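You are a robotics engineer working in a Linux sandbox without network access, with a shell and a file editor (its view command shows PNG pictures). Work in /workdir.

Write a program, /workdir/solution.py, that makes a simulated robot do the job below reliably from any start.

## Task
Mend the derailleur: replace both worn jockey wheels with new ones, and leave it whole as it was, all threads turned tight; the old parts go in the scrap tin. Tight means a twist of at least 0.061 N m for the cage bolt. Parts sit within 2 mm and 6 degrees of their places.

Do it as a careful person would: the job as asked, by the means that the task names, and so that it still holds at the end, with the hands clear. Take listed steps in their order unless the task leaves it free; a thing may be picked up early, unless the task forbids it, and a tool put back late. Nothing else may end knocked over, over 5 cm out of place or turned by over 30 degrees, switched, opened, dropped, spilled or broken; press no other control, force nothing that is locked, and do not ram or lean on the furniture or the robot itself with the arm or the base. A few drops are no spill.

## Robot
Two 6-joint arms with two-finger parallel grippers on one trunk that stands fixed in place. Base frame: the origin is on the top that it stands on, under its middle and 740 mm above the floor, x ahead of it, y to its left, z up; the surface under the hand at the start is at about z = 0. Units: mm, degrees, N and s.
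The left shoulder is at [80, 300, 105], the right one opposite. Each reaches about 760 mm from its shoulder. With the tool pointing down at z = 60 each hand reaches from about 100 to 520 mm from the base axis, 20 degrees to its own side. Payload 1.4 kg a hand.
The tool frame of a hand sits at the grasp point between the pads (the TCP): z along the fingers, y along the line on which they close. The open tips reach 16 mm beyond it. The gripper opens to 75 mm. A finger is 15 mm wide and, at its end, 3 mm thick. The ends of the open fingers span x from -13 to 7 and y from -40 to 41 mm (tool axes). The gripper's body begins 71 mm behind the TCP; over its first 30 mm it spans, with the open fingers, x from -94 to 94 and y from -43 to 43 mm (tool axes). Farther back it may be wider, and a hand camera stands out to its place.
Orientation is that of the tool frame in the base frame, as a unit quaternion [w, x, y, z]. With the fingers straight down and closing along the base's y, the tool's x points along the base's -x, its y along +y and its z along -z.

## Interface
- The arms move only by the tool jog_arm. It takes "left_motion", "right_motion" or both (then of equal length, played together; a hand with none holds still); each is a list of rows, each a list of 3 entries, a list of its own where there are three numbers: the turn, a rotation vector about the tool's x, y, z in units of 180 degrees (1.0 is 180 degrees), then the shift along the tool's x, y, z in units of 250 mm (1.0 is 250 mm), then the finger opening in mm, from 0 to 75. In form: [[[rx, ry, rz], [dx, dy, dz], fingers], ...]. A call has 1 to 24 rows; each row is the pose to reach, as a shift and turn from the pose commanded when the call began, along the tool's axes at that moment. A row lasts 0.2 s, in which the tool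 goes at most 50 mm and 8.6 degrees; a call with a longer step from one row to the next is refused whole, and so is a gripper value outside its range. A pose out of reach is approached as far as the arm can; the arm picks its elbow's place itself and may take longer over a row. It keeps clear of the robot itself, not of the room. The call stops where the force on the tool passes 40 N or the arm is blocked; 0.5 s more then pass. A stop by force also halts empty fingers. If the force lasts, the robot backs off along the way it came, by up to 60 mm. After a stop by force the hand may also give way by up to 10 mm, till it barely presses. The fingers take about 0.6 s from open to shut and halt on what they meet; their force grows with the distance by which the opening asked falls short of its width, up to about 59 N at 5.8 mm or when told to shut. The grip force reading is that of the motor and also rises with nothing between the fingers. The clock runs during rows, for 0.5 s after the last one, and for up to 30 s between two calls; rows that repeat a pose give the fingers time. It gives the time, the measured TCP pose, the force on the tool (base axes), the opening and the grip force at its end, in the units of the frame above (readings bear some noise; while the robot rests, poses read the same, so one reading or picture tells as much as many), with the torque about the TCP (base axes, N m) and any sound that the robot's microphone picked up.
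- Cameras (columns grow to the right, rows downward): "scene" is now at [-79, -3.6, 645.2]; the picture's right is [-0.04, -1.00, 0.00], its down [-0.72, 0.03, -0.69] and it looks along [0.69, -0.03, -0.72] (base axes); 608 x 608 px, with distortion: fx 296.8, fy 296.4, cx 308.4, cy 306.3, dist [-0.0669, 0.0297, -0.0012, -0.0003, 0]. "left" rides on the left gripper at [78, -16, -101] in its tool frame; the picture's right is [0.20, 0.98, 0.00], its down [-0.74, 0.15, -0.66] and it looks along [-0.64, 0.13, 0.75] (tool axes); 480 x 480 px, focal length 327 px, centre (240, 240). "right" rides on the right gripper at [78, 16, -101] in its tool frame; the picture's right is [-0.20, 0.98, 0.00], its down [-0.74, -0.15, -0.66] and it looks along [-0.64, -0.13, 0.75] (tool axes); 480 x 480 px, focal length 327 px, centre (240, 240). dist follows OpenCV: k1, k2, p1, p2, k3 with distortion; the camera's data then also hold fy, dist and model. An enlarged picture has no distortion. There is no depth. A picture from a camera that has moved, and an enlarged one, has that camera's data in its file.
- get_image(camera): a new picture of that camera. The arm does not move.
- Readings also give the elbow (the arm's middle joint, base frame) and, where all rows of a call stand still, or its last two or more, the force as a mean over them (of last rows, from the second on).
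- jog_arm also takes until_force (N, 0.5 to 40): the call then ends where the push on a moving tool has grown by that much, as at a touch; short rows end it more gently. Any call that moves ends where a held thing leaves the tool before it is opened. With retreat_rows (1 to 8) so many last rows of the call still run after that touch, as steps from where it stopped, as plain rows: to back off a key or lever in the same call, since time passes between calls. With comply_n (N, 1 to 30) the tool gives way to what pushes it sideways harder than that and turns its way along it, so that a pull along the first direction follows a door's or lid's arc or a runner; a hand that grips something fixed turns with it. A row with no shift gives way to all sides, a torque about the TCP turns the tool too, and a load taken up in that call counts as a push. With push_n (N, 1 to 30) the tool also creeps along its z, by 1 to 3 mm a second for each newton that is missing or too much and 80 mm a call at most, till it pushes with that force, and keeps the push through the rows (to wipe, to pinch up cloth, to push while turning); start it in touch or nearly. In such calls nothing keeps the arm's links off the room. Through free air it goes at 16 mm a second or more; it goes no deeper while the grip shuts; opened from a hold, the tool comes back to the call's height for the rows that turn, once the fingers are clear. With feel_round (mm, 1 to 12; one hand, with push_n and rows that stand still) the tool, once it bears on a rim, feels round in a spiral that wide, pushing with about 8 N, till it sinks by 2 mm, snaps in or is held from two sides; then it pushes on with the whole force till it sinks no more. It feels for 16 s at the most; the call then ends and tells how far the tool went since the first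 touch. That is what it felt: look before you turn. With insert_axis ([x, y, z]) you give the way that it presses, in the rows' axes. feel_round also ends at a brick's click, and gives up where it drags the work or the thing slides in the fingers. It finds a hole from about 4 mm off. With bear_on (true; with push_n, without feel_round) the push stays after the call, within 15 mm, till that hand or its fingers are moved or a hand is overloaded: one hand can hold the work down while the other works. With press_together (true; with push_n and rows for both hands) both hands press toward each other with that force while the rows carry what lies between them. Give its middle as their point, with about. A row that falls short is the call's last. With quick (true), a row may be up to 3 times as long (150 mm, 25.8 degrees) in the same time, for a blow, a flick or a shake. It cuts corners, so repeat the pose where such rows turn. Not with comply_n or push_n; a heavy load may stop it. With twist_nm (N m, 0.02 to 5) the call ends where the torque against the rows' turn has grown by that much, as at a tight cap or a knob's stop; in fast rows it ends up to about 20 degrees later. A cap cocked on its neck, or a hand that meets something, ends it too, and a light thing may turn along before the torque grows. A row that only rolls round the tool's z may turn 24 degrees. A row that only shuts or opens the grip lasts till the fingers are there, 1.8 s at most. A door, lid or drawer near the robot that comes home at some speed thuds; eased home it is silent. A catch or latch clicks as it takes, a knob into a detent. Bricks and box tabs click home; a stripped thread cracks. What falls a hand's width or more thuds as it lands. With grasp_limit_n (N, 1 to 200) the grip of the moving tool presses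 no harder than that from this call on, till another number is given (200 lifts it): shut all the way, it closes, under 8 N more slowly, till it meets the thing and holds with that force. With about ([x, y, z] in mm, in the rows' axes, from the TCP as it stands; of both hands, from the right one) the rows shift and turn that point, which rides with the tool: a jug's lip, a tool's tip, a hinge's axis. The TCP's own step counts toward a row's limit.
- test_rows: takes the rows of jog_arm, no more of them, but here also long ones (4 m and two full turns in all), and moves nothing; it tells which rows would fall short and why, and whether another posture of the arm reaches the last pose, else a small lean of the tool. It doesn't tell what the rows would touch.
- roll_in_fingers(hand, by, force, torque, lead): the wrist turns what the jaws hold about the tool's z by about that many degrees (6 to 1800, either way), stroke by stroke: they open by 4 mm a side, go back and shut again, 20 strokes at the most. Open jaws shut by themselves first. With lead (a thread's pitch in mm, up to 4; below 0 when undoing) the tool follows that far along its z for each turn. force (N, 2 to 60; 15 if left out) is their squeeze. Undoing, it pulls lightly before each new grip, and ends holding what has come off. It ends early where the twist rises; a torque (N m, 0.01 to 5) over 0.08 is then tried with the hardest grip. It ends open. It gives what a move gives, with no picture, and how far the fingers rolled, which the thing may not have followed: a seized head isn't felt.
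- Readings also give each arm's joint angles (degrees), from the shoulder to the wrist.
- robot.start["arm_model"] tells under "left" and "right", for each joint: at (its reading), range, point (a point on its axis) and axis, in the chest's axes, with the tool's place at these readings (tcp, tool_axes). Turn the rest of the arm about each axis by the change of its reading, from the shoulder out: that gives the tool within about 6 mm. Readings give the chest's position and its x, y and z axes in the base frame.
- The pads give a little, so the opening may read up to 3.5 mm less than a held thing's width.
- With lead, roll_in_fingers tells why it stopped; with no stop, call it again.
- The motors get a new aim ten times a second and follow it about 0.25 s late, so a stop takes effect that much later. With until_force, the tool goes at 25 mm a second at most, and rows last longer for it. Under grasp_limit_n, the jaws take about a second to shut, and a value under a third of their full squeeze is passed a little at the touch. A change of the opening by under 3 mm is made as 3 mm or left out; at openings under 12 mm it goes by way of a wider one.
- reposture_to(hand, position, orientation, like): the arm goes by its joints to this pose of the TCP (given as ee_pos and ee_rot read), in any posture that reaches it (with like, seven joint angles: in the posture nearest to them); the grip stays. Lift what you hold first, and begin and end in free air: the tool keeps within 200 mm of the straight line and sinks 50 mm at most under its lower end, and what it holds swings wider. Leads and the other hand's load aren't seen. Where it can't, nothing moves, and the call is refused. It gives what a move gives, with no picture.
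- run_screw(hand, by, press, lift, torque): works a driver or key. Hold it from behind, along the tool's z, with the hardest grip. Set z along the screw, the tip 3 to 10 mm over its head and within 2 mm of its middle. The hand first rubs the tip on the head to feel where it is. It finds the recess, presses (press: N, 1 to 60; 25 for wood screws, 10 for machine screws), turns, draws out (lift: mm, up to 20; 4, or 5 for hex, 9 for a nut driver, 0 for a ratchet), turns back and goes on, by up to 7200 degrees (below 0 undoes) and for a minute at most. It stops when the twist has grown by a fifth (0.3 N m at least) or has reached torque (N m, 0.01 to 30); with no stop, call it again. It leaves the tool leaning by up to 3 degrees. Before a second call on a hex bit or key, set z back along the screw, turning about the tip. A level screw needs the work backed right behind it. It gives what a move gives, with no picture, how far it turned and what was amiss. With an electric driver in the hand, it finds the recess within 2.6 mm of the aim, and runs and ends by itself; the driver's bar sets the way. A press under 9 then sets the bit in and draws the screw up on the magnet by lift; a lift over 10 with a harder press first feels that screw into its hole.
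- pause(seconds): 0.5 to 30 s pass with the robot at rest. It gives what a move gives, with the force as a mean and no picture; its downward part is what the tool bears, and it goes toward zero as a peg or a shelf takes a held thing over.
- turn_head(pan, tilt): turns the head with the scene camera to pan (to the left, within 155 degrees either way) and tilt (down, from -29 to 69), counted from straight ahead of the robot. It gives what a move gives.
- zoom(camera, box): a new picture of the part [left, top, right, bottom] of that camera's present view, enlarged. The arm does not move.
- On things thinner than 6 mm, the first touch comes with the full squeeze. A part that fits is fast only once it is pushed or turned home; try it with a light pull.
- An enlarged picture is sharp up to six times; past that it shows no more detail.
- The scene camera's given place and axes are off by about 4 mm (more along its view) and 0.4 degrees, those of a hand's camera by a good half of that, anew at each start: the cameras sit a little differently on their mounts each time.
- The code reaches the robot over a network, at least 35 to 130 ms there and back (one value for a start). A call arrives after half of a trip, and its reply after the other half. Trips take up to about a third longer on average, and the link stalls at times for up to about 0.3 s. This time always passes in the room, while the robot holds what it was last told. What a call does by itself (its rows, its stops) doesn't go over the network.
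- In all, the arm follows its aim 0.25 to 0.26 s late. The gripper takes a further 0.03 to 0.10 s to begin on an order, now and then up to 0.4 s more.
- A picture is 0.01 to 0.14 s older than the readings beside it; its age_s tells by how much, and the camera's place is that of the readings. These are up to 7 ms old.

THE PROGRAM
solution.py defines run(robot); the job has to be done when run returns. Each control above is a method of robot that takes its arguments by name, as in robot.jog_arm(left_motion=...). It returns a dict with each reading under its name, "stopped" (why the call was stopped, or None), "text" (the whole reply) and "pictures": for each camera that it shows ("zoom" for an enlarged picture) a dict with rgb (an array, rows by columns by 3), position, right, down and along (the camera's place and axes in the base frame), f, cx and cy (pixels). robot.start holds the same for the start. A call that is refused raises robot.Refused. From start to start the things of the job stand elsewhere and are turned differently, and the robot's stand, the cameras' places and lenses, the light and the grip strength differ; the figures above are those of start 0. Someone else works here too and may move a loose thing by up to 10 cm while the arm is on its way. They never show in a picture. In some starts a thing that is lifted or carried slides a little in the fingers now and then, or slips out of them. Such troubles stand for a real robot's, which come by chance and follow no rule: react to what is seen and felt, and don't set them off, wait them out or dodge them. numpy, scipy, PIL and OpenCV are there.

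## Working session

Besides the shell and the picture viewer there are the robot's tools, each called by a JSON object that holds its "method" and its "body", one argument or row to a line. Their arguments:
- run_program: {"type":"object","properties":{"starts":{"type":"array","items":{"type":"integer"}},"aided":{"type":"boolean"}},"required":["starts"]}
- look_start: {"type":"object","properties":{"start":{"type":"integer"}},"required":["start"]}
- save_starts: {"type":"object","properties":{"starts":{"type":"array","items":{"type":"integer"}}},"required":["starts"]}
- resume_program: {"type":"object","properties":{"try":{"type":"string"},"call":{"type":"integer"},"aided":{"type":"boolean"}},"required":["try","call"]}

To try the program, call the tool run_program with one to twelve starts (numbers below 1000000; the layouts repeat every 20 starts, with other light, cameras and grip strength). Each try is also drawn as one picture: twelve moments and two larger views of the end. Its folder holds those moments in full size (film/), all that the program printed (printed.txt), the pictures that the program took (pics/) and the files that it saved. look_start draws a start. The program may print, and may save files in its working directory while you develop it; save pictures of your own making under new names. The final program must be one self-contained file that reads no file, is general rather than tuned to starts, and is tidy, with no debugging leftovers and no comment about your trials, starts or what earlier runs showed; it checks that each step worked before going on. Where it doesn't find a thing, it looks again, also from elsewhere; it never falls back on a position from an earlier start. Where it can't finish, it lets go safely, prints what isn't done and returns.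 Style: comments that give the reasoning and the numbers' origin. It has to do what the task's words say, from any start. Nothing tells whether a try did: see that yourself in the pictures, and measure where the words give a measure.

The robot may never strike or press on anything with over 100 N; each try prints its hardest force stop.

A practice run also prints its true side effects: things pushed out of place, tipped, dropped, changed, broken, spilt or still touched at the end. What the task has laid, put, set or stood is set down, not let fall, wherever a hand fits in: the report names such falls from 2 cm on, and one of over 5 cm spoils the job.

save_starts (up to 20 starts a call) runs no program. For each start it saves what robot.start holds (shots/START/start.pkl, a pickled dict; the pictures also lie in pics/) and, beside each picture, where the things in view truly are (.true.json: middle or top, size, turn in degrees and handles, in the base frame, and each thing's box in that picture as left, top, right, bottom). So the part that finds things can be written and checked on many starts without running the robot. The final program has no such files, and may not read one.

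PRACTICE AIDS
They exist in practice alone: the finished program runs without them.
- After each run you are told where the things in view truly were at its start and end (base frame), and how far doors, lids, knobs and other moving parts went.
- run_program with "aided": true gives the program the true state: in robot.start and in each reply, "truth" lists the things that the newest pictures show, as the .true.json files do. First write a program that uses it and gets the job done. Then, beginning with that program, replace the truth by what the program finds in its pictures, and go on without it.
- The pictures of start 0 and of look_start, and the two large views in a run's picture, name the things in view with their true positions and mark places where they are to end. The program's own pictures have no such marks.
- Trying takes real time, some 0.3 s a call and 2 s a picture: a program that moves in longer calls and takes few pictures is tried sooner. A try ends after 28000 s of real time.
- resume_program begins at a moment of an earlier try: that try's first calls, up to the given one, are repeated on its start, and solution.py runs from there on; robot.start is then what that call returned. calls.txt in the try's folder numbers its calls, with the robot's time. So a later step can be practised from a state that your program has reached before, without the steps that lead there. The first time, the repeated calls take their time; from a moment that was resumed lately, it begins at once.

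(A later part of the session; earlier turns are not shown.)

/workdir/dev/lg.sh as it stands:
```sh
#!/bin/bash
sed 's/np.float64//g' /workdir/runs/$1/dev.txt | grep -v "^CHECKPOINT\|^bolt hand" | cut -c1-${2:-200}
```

```bash
cd /workdir/runs; ../dev/lg.sh 029_start6 230 | grep -v "^stroke\|hole" | head -70; echo; ../dev/lg.sh 029_start14 230 | head -20
```

```text
STEP 0 finding the board [0, 0]
mount right 81 0.88 [ 0.25 -0.46  2.68]
mount left 80 0.87 [-0.25 -0.62 -2.09]
  fit 0 board 662 0.82 [328.89  47.72   1.01] yaw 0.4 tilt 0.7 moved [0. 0. 0.] [0. 0. 0.]
  fit 1 board 656 0.82 [328.81  47.82   1.09] yaw 0.4 tilt 0.7 moved [0. 0. 0.] [0. 0. 0.]
  fit 2 tin 97 0.78 [  48.58 -213.58    9.02] yaw 1.0 tilt 0.0 moved [0. 0. 0.] [0. 0. 0.]
STEP 1 making room at the holder [13, 32.1]
STEP 2 easing the right cage bolt [13, 32.1]
STEP 3 taking out the left cage bolt [52, 124.9]
holds left cage bolt [ 0.76  0.   24.14] l t 277.9 tip [-39.83  36.38  64.02] yaw 46.3 tilt 0.2 w 6.8 grip 52.0 F [ 1.6 -1.5  1. ] T [0.01, 0.02, -0.05]  
lift test 0.0
choose left cage bolt [0.64] left [ -95. -101.   19.] (None, (-64.08877281346359))
  fit 13 tin from hand 8 0.42 [  48.52 -213.55    9.  ] yaw 1.2 tilt 0.0 moved [-0.06  0.03 -0.  ] [-0.    0.    0.18]
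  fit 14 held left cage bolt 20 1.0 [-96.15 -99.89  36.78] yaw -110.4 tilt 0.2 moved [0.15 0.33 0.17] [-0.  0.  0.]
   hop left cage bolt [0. 0.] [ 0.18  0.65 -3.11] F 2 t 307
  home left cage bolt [-1.22 -0.78  5.09]
   hop left cage bolt [0. 0.] [-0.43 -0.23 -3.04] F 2 t 316
  home left cage bolt [-0.69 -1.17  4.95]
   hop left cage bolt [0. 0.] [-0.39  0.78 -3.17] F 2 t 323
  home left cage bolt [-0.84 -0.24  5.07]
  fit 15 held left cage bolt 19 1.0 [ -97.16 -101.43   40.52] yaw -110.6 tilt 0.1 moved [-0.82  1.03 -0.22] [ 0. -0.  0.]
   hop left cage bolt [0.7 0. ] [ 0.09 -0.35 -1.92] F 1 t 338
   hop left cage bolt [0.22 0.67] [-0.3   1.29 -1.41] F -1 t 346
   hop left cage bolt [-0.57  0.41] [-0.98  0.37 -1.27] F 3 t 354
   hop left cage bolt [-0.57 -0.41] [-1.3   0.75 -1.15] F -0 t 362
   hop left cage bolt [ 0.22 -0.67] [-0.38 -0.41 -1.28] F 1 t 370
  fit 16 held left cage bolt 19 1.0 [ -97.   -101.89   37.2 ] yaw -110.6 tilt 0.2 moved [ 0.04 -0.1   0.01] [ 0. -0. -0.]
   hop left cage bolt [0. 0.] [ 0.18  0.02 -2.51] F 1 t 382
  home left cage bolt [-0.37 -0.91 -0.  ]
DONE left cage bolt [ -95.37 -101.91   19.  ] t 387.8 calls 190 [([239.0, -57.0, 26.0], 145.0, 0), ([294.0, 10.0, 60.0], 98.0, 0)]
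STEP 4 taking out the right cage bolt [190, 387.8]
holds right cage bolt [ 0.64  0.   23.37] l t 467.5 tip [-39.58 -36.24  63.26] yaw 38.0 tilt 0.4 w 7.1 grip 52.0 F [-0.4 -0.7 -0.3] T [0.09, -0.02, 0.04]  
lift test 0.6
choose right cage bolt [0.64] left [ -95. -129.   19.] (None, (-65.75673004458832))
  fit 22 tin from hand 47 0.81 [  43.52 -214.16    8.91] yaw 0.0 tilt 0.0 moved [-5.06 -0.58 -0.09] [-0.    0.   -1.02]
  fit 23 held right cage bolt 21 1.0 [ -95.26 -129.16   36.7 ] yaw -103.7 tilt 0.2 moved [ 0.2  -0.08  0.11] [0. 0. 0.]
   hop right cage bolt [0. 0.] [ 0.72  0.7  -4.47] F 2 t 494
  home right cage bolt [-0.08 -0.3  -1.2 ]
DONE right cage bolt [ -95.08 -129.3    19.  ] t 499.7 calls 248 [([239.0, -57.0, 26.0], 145.0, 0), ([239.0, -84.0, 26.0], 171.0, 0)]
STEP 5 taking off the cage plate [248, 499.7]
choose cage plate [  inf  0.95 11.19   inf] right [ -84. -215.   24.] (90.0, 90.0)
choose cage plate [  inf  0.95 11.19   inf] right [ -84. -215.   24.] (90.0, 90.0)
  fit 24 cage plate 160 0.74 [-40.54  -0.61  57.89] yaw -0.4 tilt 0.4 moved [-0.54 -0.61 -0.11] [ 0.3   0.18 -0.41]
  fit 25 cage plate 95 0.83 [-40.17  -0.44  58.  ] yaw -0.1 tilt 0.7 moved [0.37 0.17 0.11] [ 0.35 -0.08  0.35]
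holds cage plate [-1.65 -0.06  9.69] r t 526.9 tip [-40.19  -2.12  52.7 ] yaw 89.5 tilt 0.6 w 15.2 grip 35.7 F [-0.9 -2.  -0.1] T [0.01, -0.01, -0.04]  
  fit 26 tin from hand 62 0.97 [  44.3  -216.2     8.98] yaw 0.1 tilt 0.0 moved [-4.28 -2.62 -0.02] [ 0.01 -0.01 -0.97]
  fit 27 held cage plate 83 0.72 [ -83.   -213.72   46.59] yaw 0.2 tilt 0.8 moved [ 0.03  0.17 -0.39] [0.12 0.02 0.05]
  fit 28 cage plate 114 0.59 [ -85.85 -214.73   23.99] yaw -0.2 tilt 0.8 moved [-2.11 -0.01 -0.01] [-0.77  0.1  -0.19]
DONE cage plate [ -85.85 -214.73   23.99] t 547.2 calls 277 [([250.0, -170.0, 22.0], -90.0, 0)]
STEP 6 scrapping the right worn wheel [277, 547.2]
choose right worn wheel [ 0.67  0.77 15.8  17.11] right [  18.3  -216.23   17.  ] ((83.16132076584518), (-5.965077649812372))
choose right worn wheel [ 0.67  0.77 15.8  17.11] right [  18.3  -216.23   17.  ] ((83.16132076584518), (-5.965077649812372))
holds right worn wheel [-4.84  0.32 10.41] r t 576.0 tip [-40.45 -41.23  45.46] yaw 84.1 tilt 0.7 w 48.0 grip 35.3 F [ 0.5  0.2 -1.4] T [-0.06, 0.04, 0.11]  
  look 40 right t 588.0 fit 12 0.26 tip [  17.44 -206.83   51.35] surprise [2.84 8.48 7.34] yaw -6.0 tilt 0.6 chi -65
  look 41 right t 590.7 fit 18 0.31 tip [  19.58 -206.06   65.45] surprise [4.65 9.06 8.66] yaw -6.0 tilt 0.5 chi -64
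  look 42 right t 593.3 fit 13 0.23 tip [   3.47 -211.97   60.64] surprise [-11.44   2.4   -9.07] yaw -5.9 tilt 0.6 chi -79
TROUBLE the right hand lost sight of the board [299, 595.8]
choose right worn wheel [0.47 0.57] right [  18.3  -216.23   17.  ] (None, (-5.965077649812372))
choose right worn wheel [0.47 0.57] right [  18.3  -216.23   17.  ] (None, (-5.965077649812372))
  look 43 right t 600.3 fit 14 0.31 tip [  14.05 -206.21   47.32] surprise [ 1.83 10.84  5.63] yaw -6.1 tilt 0.7 chi -35
  look 44 right t 602.6 fit 18 0.33 tip [  15.67 -205.63   59.27] surprise [ 2.95 11.61  7.21] yaw -6.2 tilt 0.6 chi -38
  look 45 right t 605.1 fit 17 0.26 tip [  15.51 -205.83   71.66] surprise [ 4.24 11.83  8.1 ] yaw -6.2 tilt 0.5 chi -39
TROUBLE the right hand lost sight of the board [307, 607.7]
choose right worn wheel [0.47 0.57] right [  18.3  -216.23   17.  ] (None, (-5.965077649812372))
choose right worn wheel [0.47 0.57] right [  18.3  -216.23   17.  ] (None, (-5.965077649812372))
  look 46 right t 612.0 fit 16 0.34 tip [  17.24 -205.36   48.98] surprise [ 2.1  11.12  5.81] yaw -6.2 tilt 0.5 chi -24
  look 47 right t 614.3 fit 15 0.27 tip [  18.91 -204.62   64.08] surprise [ 3.85 12.2   7.83] yaw -6.3 tilt 0.4 chi -30
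  look 48 right t 616.8 fit 19 0.26 tip [  20.18 -204.25   78.71] surprise [ 5.56 12.94  9.3 ] yaw -6.4 tilt 0.5 chi -37
TROUBLE the right hand lost sight of the board [315, 619.3]
choose right worn wheel [0.47 0.57] right [  18.3  -216.23   17.  ] (None, (-5.965077649812372))

STEP 0 finding the board [0, 0]
mount right 80 0.87 [ 0.74 -0.09 -2.66]
mount left 77 0.84 [-3.94 -1.07  2.23]
  fit 0 board 630 0.79 [292.76 -56.12  -6.96] yaw -0.0 tilt 0.9 moved [0. 0. 0.] [0. 0. 0.]
  fit 1 board 634 0.79 [292.77 -56.07  -7.04] yaw -0.1 tilt 0.9 moved [0. 0. 0.] [0. 0. 0.]
  fit 2 tin 95 0.69 [ -40.77 -132.36    9.  ] yaw -4.7 tilt 0.0 moved [0. 0. 0.] [0. 0. 0.]
STEP 1 making room at the holder [14, 32.9]
  fit 3 tin from hand 34 0.41 [ -36.77 -133.62    8.91] yaw -6.6 tilt 0.0 moved [ 4.   -1.26 -0.09] [-0.02  0.01 -1.95]
  fit 4 board 635 0.79 [292.78 -56.11  -7.05] yaw -0.1 tilt 0.9 moved [0. 0. 0.] [0. 0. 0.]
  fit 5 tin 96 0.7 [ -40.72 -132.35    9.  ] yaw -4.7 tilt 0.0 moved [0. 0. 0.] [0. 0. 0.]
TROUBLE the scrap tin has been moved [20, 44.8]
  fit 6 tin from hand 29 0.36 [ -36.23 -133.79    8.92] yaw -6.7 tilt 0.0 moved [ 4.5  -1.44 -0.08] [-0.01  0.01 -2.  ]
  fit 7 board 636 0.8 [292.8  -56.12  -7.11] yaw -0.1 tilt 0.9 moved [0. 0. 0.] [0. 0. 0.]
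  fit 8 tin 96 0.7 [ -40.72 -132.41    9.  ] yaw -4.6 tilt 0.0 moved [0. 0. 0.] [0. 0. 0.]
TROUBLE the scrap tin has been moved [28, 62.0]
  fit 9 tin from hand 35 0.44 [ -30.76 -134.38    8.92] yaw -6.5 tilt 0.0 moved [ 9.96 -1.97 -0.08] [-0.02  0.02 -1.89]
  fit 10 board 639 0.8 [292.78 -56.11  -7.06] yaw -0.1 tilt 0.9 moved [0. 0. 0.] [0. 0. 0.]
  fit 11 tin 96 0.7 [ -40.78 -132.36    9.  ] yaw -4.6 tilt 0.0 moved [0. 0. 0.] [0. 0. 0.]
TROUBLE the scrap tin has been moved [36, 79.2]
  fit 12 tin from hand 25 0.3 [ -36.66 -133.58    8.91] yaw -6.5 tilt 0.0 moved [ 4.12 -1.22 -0.09] [-0.01  0.01 -1.88]
```

```bash
cd /workdir/runs; ../dev/lg.sh 029_start0 210 | grep -v "hole\|^choose" | awk '/^STEP 11/{f=1} f||!/^stroke/' | head -150
```

```text
STEP 0 finding the board [0, 0]
mount right 79 0.86 [0.6  3.08 0.7 ]
mount left 77 0.84 [ 1.73  1.46 -1.8 ]
  fit 0 board 603 0.76 [323.24 -61.68  -3.95] yaw 0.1 tilt 0.6 moved [0. 0. 0.] [0. 0. 0.]
  fit 1 board 619 0.78 [323.4  -61.64  -4.3 ] yaw 0.1 tilt 0.6 moved [0. 0. 0.] [0. 0. 0.]
  fit 2 tin 99 0.95 [  49.3  -212.38    9.02] yaw 1.3 tilt 0.0 moved [0. 0. 0.] [0. 0. 0.]
STEP 1 making room at the holder [14, 32.9]
STEP 2 easing the right cage bolt [14, 32.9]
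STEP 3 taking out the left cage bolt [46, 112.9]
holds left cage bolt [-0.17  0.   24.44] r t 253.8 tip [-40.12  36.12  64.33] yaw 141.3 tilt 0.4 w 6.6 grip 58.7 F [1.8 2.5 1. ] T [-0.03, -0.01, -0.02]  
lift test 0.1
  fit 13 tin from hand 43 0.77 [  43.86 -215.03    8.91] yaw 0.2 tilt 0.0 moved [-5.44 -2.65 -0.09] [-0.    0.   -1.19]
  fit 14 held left cage bolt 18 1.0 [ -93.27 -101.49   39.69] yaw -101.8 tilt 0.1 moved [0.49 0.16 0.16] [0. 0. 0.]
   hop left cage bolt [0. 0.] [-0.55 -0.12 -4.34] F 0 t 279
  home left cage bolt [ 0.23  0.01 -0.83]
DONE left cage bolt [ -94.77 -100.99   19.  ] t 284.4 calls 124 [([239.0, -156.0, 26.0], 179.0, 0), ([294.0, -90.0, 60.0], 101.0, 0)]
STEP 4 taking out the right cage bolt [124, 284.4]
holds right cage bolt [ 1.33  0.   27.42] r t 356.2 tip [-39.86 -34.45  67.34] yaw 132.9 tilt 0.8 w 6.6 grip 59.0 F [2.4 1.7 2.8] T [-0.03, 0.08, -0.03]  
lift test 0.8
  fit 20 tin from hand 84 0.94 [  43.76 -214.32    8.71] yaw 0.1 tilt 0.1 moved [-5.53 -1.94 -0.29] [ 0.    0.09 -1.24]
  fit 21 held right cage bolt 24 1.0 [-101.97 -131.68   38.3 ] yaw -99.1 tilt 0.2 moved [-6.41 -3.4  -0.81] [-0. -0.  0.]
   hop right cage bolt [0. 0.] [-1.34  0.87 -4.46] F 1 t 382
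  home right cage bolt [-0.83  0.17  2.97]
DONE right cage bolt [ -95.83 -128.83   19.  ] t 386.9 calls 176 [([239.0, -156.0, 26.0], 179.0, 0), ([246.0, -180.0, 34.0], -172.0, 0)]
STEP 5 taking off the cage plate [176, 386.9]
  fit 22 cage plate 155 0.72 [-40.13   0.2   58.13] yaw -0.4 tilt 0.4 moved [-0.13  0.2   0.13] [ 0.43  0.02 -0.36]
  fit 23 cage plate 82 0.75 [-39.97   0.16  58.21] yaw -0.1 tilt 0.5 moved [ 0.16 -0.04  0.08] [ 0.12 -0.05  0.23]
holds cage plate [-0.24  0.03 10.56] r t 406.1 tip [-39.93  -0.06  53.77] yaw 89.7 tilt 0.3 w 14.8 grip 37.5 F [-0.3  0.7  0.2] T [-0.05, -0.02, -0.04]  
  fit 24 tin from hand 58 0.94 [  44.86 -215.7     8.97] yaw 0.2 tilt 0.0 moved [ 1.1  -1.38 -0.03] [-0.01  0.01  0.12]
  fit 25 held cage plate 81 0.69 [ -81.8  -213.27   46.27] yaw 0.1 tilt 1.0 moved [ 0.1   0.28 -0.4 ] [0.49 0.06 0.11]
  fit 26 cage plate 127 0.63 [ -83.82 -216.51   23.85] yaw -0.7 tilt 0.8 moved [ 0.25 -2.2  -0.15] [-0.8   0.24 -0.87]
DONE cage plate [ -83.82 -216.51   23.85] t 425.6 calls 204 [([251.0, -272.0, 22.0], -91.0, 0)]
STEP 6 scrapping the right worn wheel [204, 425.6]
holds right worn wheel [-1.15  0.14 10.63] r t 444.8 tip [-40.02 -37.49  45.63] yaw 84.5 tilt 0.5 w 48.4 grip 33.9 F [0.8 0.  0.6] T [0.01, 0.17, 0.34]  
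  fit 27 tin from hand 86 0.91 [  41.72 -214.44    9.6 ] yaw -0.3 tilt 0.0 moved [-2.05 -0.12  0.6 ] [-0.02 -0.03 -0.41]
  fit 28 held right worn wheel 37 0.21 [  17.34 -218.95   48.26] yaw -92.0 tilt 1.2 moved [-0.18 -2.36  0.45] [ 0.34  1.56 -1.94]
  fit 29 right worn wheel 106 0.53 [  18.56 -213.12   17.13] yaw -97.8 tilt 0.5 moved [ 0.46 -0.61  0.13] [-0.33 -0.37 -8.11]
DONE right worn wheel [  18.56 -213.12   17.13] t 465.4 calls 226 [([292.0, -18.0, 50.0], -91.0, 0), ([350.0, -266.0, 17.0], 179.0, 0)]
STEP 7 scrapping the left worn wheel [226, 465.4]
  look 35 right t 477.2 fit 221 0.88 tip [-41.72  36.14  61.24] surprise [-2.52  1.26 -1.19] yaw 52.3 tilt 0.4 chi 37
holds left worn wheel [-0.28  0.92 10.04] r t 489.9 tip [-39.77  35.31  45.03] yaw 50.9 tilt 0.5 w 46.8 grip 34.8 F [1.8 1.6 0.8] T [0.02, 0.07, 0.0]  
  fit 30 tin from hand 32 0.47 [  42.98 -217.47    9.02] yaw 0.4 tilt 0.0 moved [ 1.27 -3.03  0.02] [ 0.   -0.    0.67]
  fit 31 held left worn wheel 85 0.47 [  69.72 -215.26   47.99] yaw -51.3 tilt 0.3 moved [-0.25 -0.99 -0.15] [-0.29  0.22 -4.42]
  look 38 right t 511.7 fit 32 0.89 tip [  71.99 -217.28   31.31] surprise [ 1.2  -2.25 -0.78] yaw 4.4 tilt 1.4 chi -22
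  fit 32 left worn wheel 96 0.48 [  72.13 -212.46   17.22] yaw -51.5 tilt 0.6 moved [1.78 2.62 0.22] [-0.43 -0.42 -0.24]
DONE left worn wheel [  72.13 -212.46   17.22] t 511.7 calls 253 [([403.0, -267.0, 17.0], -136.0, 0), ([350.0, -266.0, 17.0], 179.0, 0)]
STEP 8 fitting the right new wheel [253, 511.7]
  fit 33 post 0 88 1.0 [-39.24 -37.43  56.  ] yaw -0.0 tilt 0.0 moved [ 0.79 -1.11  0.  ] [ 0. -0. -0.]
  look 40 right t 533.8 fit 137 0.78 tip [-74.37 145.66  48.69] surprise [-5.18  0.83  0.37] yaw 63.8 tilt 0.3 chi 24
  fit 34 tin from hand 0 0.0 [  41.72 -214.44    9.  ] yaw -0.3 tilt 0.0 moved [0. 0. 0.] [0. 0. 0.]
  fit 35 right new wheel 204 0.89 [-69.   145.33  25.33] yaw -8.2 tilt 0.2 moved [1.   0.33 0.33] [ 0.11 -0.12 -8.18]
  fit 36 right new wheel 150 0.75 [-68.08 145.92  26.02] yaw -9.2 tilt 0.9 moved [0.92 0.59 0.69] [ 0.69 -0.37 -1.02]
holds right new wheel [-1.25 -0.35  7.77] r t 547.7 tip [-68.93 144.93  18.79] yaw 63.5 tilt 0.2 w 47.2 grip 35.8 F [-2.  -2.8 -0.6] T [0.04, -0.01, 0.0]  
  fit 37 held right new wheel 168 0.86 [-39.19 -39.02  68.93] yaw 9.8 tilt 0.7 moved [-0.34 -0.91  1.3 ] [-0.73  0.32 -0.02]
   hop right new wheel [0. 0.] [ 1.01 -0.36 -0.81] F 3 t 575
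   hop right new wheel [0. 0.] [ 1.21 -0.07 -1.04] F 2 t 583
   hop right new wheel [0. 0.] [ 0.66 -0.94 -0.77] F 1 t 590
  fit 38 held right new wheel 179 0.89 [-37.61 -37.94  66.28] yaw 9.3 tilt 1.6 moved [-0.06 -0.16  0.33] [ 1.55 -0.16 -0.13]
   hop right new wheel [0.7 0. ] [ 0.59 -0.4  -4.81] F 1 t 600
  home right new wheel [ 0.49 -0.06  5.57]
   hop right new wheel [0.22 0.67] [ 1.64  0.96 -0.07] F 3 t 610
   hop right new wheel [-0.57  0.41] [-0.34  0.77 -3.06] F 0 t 616
  home right new wheel [0.23 0.12 5.65]
   hop right new wheel [-0.57 -0.41] [-0.8  -0.3  -0.05] F 0 t 622
   hop right new wheel [ 0.22 -0.67] [ 0.02 -0.14 -3.86] F 1 t 626
  home right new wheel [-0.1   0.09  5.5 ]
  fit 39 held right new wheel 174 0.87 [-38.98 -38.38  61.05] yaw 9.4 tilt 0.7 moved [-0.17 -0.54 -3.24] [ 0.4  -0.11 -0.11]
   hop right new wheel [0. 0.] [-0.13  0.37 -3.84] F -1 t 645
  home right new wheel [ 0.22 -0.47  6.51]
   hop right new wheel [0. 0.] [-0.02 -0.03 -2.85] F -0 t 651
  home right new wheel [ 0.46 -0.2   6.45]
  fit 40 held right new wheel 176 0.86 [-38.62 -37.47  63.01] yaw 9.2 tilt 0.6 moved [ 0.01 -0.1  -3.14] [ 0.36 -0.16 -0.09]
   hop right new wheel [1.3 0. ] [ 1.98 -1.2  -0.05] F 3 t 664
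   hop right new wheel [0.92 0.92] [ 2.02  0.8  -0.13] F 2 t 672
   hop right new wheel [0.  1.3] [ 1.02  1.57 -0.13] F 1 t 679
   hop right new wheel [-0.92  0.92] [-0.29 -0.18 -3.89] F -0 t 686
  home right new wheel [-0.25 -0.18  6.4 ]
   hop right new wheel [-1.3  0. ] [-0.95 -0.43 -3.68] F 2 t 696
  home right new wheel [-0.48 -0.38  6.48]
   hop right new wheel [-0.92 -0.92] [-0.68 -0.63 -3.32] F 1 t 702
  home right new wheel [-0.7  -0.31  6.33]
   hop right new wheel [-0.  -1.3] [ 0.74 -1.81 -2.66] F 1 t 712
  home right new wheel [ 0.13 -0.34  6.48]
   hop right new wheel [ 0.92 -0.92] [ 2.44 -0.95  0.36] F 3 t 721
  fit 41 held right new wheel 176 0.87 [-38.31 -37.52  64.32] yaw 9.0 tilt 0.1 moved [ 0.1   0.19 -1.63] [-0.15  0.08 -0.29]
   hop right new wheel [0.7 0. ] [ 0.94  1.02 -0.47] F 3 t 732
   hop right new wheel [0.22 0.67] [ 1.13  0.95 -0.31] F 2 t 740
   hop right new wheel [-0.57  0.41] [-0.21  0.32 -4.09] F 1 t 747
  home right new wheel [-0.37  0.01  6.04]
   hop right new wheel [-0.57 -0.41] [-0.54 -0.58 -1.36] F 2 t 757
   hop right new wheel [ 0.22 -0.67] [-0.7  -0.49 -3.79] F 2 t 760
  home right new wheel [-0.32 -0.19  6.22]
  fit 42 held right new wheel 180 0.87 [-38.69 -39.29  63.95] yaw 8.8 tilt 0.4 moved [ 0.09  0.23 -0.23] [ 0.44  0.03 -0.07]
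   hop right new wheel [2. 0.] [ 2.31 -0.   -1.02] F 2 t 772
   hop right new wheel [1.73 1.  ] [ 1.12 -0.29 -0.87] F 1 t 780
   hop right new wheel [1.   1.73] [ 1.69  0.99 -1.1 ] F 3 t 787
   hop right new wheel [0. 2.] [ 0.47  0.55 -4.3 ] F 1 t 795
  home right new wheel [-0.29  0.7   5.94]
   hop right new wheel [-1.    1.73] [ 0.43  2.   -0.26] F 3 t 804
   hop right new wheel [-1.73  1.  ] [-1.66  0.47 -3.27] F 0 t 810
  home right new wheel [-0.41  0.77  6.24]
   hop right new wheel [-2.  0.] [-1.57 -0.45 -3.46] F -0 t 820
  home right new wheel [-0.8   0.31  6.32]
   hop right new wheel [-1.73 -1.  ] [-1.22 -1.38  0.05] F 2 t 830
   hop right new wheel [-1.   -1.73] [-1.08 -0.74 -0.04] F 1 t 833
   hop right new wheel [-0. -2.] [-0.36 -1.38 -0.06] F 3 t 840
   hop right new wheel [ 1.   -1.73] [ 1.18 -1.53  0.15] F 2 t 848
   hop right new wheel [ 1.73 -1.  ] [ 1.19 -0.38  0.11] F 3 t 853
TROUBLE the right new wheel does not go into its place [497, 854.2]
  fit 43 tin from hand 0 0.0 [  41.72 -214.44    9.  ] yaw -0.3 tilt 0.0 moved [0. 0. 0.] [0. 0. 0.]
  fit 44 held right new wheel 182 0.88 [-105.32   74.3    47.45] yaw -10.1 tilt 1.8 moved [0.02 0.04 0.1 ] [ 1.57 -0.84 -0.36]
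  fit 45 right new wheel 207 0.89 [-105.04   75.15   13.34] yaw -10.6 tilt 0.4 moved [ 1.   -1.27  0.34] [ 0.37 -0.18 -0.03]
DONE right new wheel [-105.04   75.15   13.34] t 878.9 calls 515 [([226.0, 22.0, 13.0], -93.0, 0), ([265.0, 178.0, 25.0], -91.0, 0)]
  fit 46 post 0 88 1.0 [-40.14 -36.87  56.  ] yaw 0.0 tilt 0.0 moved [-0.9   0.56  0.  ] [ 0. -0.  0.]
  fit 47 tin from hand 0 0.0 [  41.72 -214.44    9.  ] yaw -0.3 tilt 0.0 moved [0. 0. 0.] [0. 0. 0.]
  fit 48 right new wheel 211 0.91 [-105.07   74.82   13.1 ] yaw -10.4 tilt 0.1 moved [-0.03 -0.34 -0.24] [-0.26  0.23  0.15]
  look 73 right t 911.3 fit 71 0.72 tip [-102.28   73.52   10.62] surprise [ 3.23 -1.29  0.12] yaw 63.1 tilt 0.4 chi 21
  fit 49 right new wheel 187 0.9 [-102.22   73.47   13.21] yaw -11.2 tilt 0.2 moved [ 2.85 -1.35  0.12] [ 0.07 -0.13 -0.81]
holds right new wheel [ 0.03 -0.09 12.41] r t 911.3 tip [-102.28   73.52   10.62] yaw 63.1 tilt 0.4 w 47.2 grip 35.5 F [ 0.1 -2.3  0.5] T [0.0, -0.01, 0.0]  
  fit 50 held right new wheel 187 0.89 [-40.61 -37.18  65.65] yaw 8.1 tilt 0.3 moved [ 0.   -0.04  0.06] [-0.11  0.12 -0.01]
   hop right new wheel [0. 0.] [-0.4  -0.32 -0.82] F 2 t 932
   hop right new wheel [0. 0.] [ 1.06 -0.57 -5.13] F 0 t 937
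  home right new wheel [ 0.5  -0.28  0.36]
  fit 51 right new wheel 206 0.92 [-39.95 -36.91  50.03] yaw 8.2 tilt 0.1 moved [-0.31  0.24  0.03] [-0.02 -0.07 -0.08]
DONE right new wheel [-39.95 -36.91  50.03] t 942.8 calls 561 [([291.0, -90.0, 50.0], -74.0, 0), ([265.0, 178.0, 25.0], -91.0, 0)]
STEP 9 fitting the left new wheel [561, 942.8]
  look 79 left t 958.7 fit 255 0.88 tip [-35.37  36.49  67.42] surprise [ 3.97 -1.29  0.52] yaw -75.4 tilt 0.3 chi 34
  fit 52 post 1 78 0.89 [-40.54  36.04  56.  ] yaw 0.0 tilt 0.0 moved [-0.25 -0.03  0.  ] [-0. -0.  0.]
  fit 53 tin from hand 0 0.0 [  41.72 -214.44    9.  ] yaw -0.3 tilt 0.0 moved [0. 0. 0.] [0. 0. 0.]
  fit 54 left new wheel 210 0.87 [-69.15 230.72  24.41] yaw -8.5 tilt 0.3 moved [ 0.85  0.72 -0.59] [ 0.23  0.17 -8.52]
  fit 55 left new wheel 167 0.83 [-69.26 230.65  23.99] yaw -8.2 tilt 0.2 moved [-0.12 -0.07 -0.43] [-0.09 -0.13  0.36]
holds left new wheel [ 0.79  0.1  10.47] l t 975.1 tip [-68.68 230.12  19.45] yaw -34.7 tilt 0.1 w 47.2 grip 35.3 F [-0.3  0.4 -0.2] T [-0.02, -0.01, -0.02]  
  fit 56 held left new wheel 172 0.85 [-39.24  37.21  63.42] yaw -49.3 tilt 0.1 moved [ 0.2  -0.44 -0.62] [-0.28 -0.15  0.09]
   hop left new wheel [0. 0.] [ 0.25  0.8  -1.08] F -1 t 995
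   hop left new wheel [0. 0.] [ 0.24  0.57 -4.43] F -1 t 1003
  home left new wheel [ 0.44  0.34 -0.05]
  fit 57 left new wheel 240 0.92 [-40.22  36.34  50.  ] yaw -49.1 tilt 0.4 moved [-0.11 -0.04 -0.  ] [-0.3  -0.23  0.23]
DONE left new wheel [-40.22  36.34  50.  ] t 1008.1 calls 603 [([291.0, -89.0, 50.0], -75.0, 0), ([292.0, -17.0, 50.0], -132.0, 0)]
STEP 10 putting the cage plate back [603, 1008.1]
  fit 58 post 0 76 0.86 [-40.02 -36.4   56.  ] yaw 0.0 tilt 0.0 moved [ 0.12  0.47 -0.  ] [-0.  0.  0.]
  fit 59 post 1 87 0.99 [-39.91  36.02  56.  ] yaw 0.0 tilt 0.0 moved [ 0.64 -0.03  0.  ] [ 0. -0.  0.]
  look 88 right t 1031.3 fit 91 0.57 tip [ -81.38 -215.53   45.68] surprise [ 2.56  1.16 -0.95] yaw 89.4 tilt 0.4 chi 40
  fit 60 tin from hand 51 0.93 [  44.66 -215.41    8.97] yaw 0.3 tilt 0.0 moved [ 2.94 -0.97 -0.03] [-0.01  0.01  0.58]
  fit 61 cage plate 143 0.71 [ -83.19 -215.78   23.81] yaw -0.9 tilt 0.9 moved [ 0.63  0.74 -0.04] [ 0.08  0.2  -0.15]
  fit 62 cage plate 72 0.66 [ -82.18 -215.76   23.61] yaw -0.6 tilt 0.7 moved [ 1.01  0.01 -0.2 ] [0.51 0.24 0.27]
holds cage plate [ 0.48  0.2  10.51] r t 1040.0 tip [ -81.96 -215.26   19.13] yaw 89.5 tilt 0.4 w 14.8 grip 37.7 F [-0.2 -0.8 -0.4] T [0.01, 0.01, 0.03]  
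  look 90 right t 1050.7 fit 173 0.88 tip [-40.51  -0.61  64.14] surprise [-2.24 -1.34  1.56] yaw 90.1 tilt 1.0 chi 25
  fit 63 held cage plate 79 0.71 [-39.72   0.05  66.41] yaw 0.2 tilt 0.9 moved [ 0.13  0.33 -0.68] [0.57 0.03 0.24]
   hop cage plate [0. 0.] [ 0.71 -0.69 -0.5 ] F 0 t 1060
   hop cage plate [0. 0.] [ 0.97 -0.07 -0.25] F 3 t 1068
```

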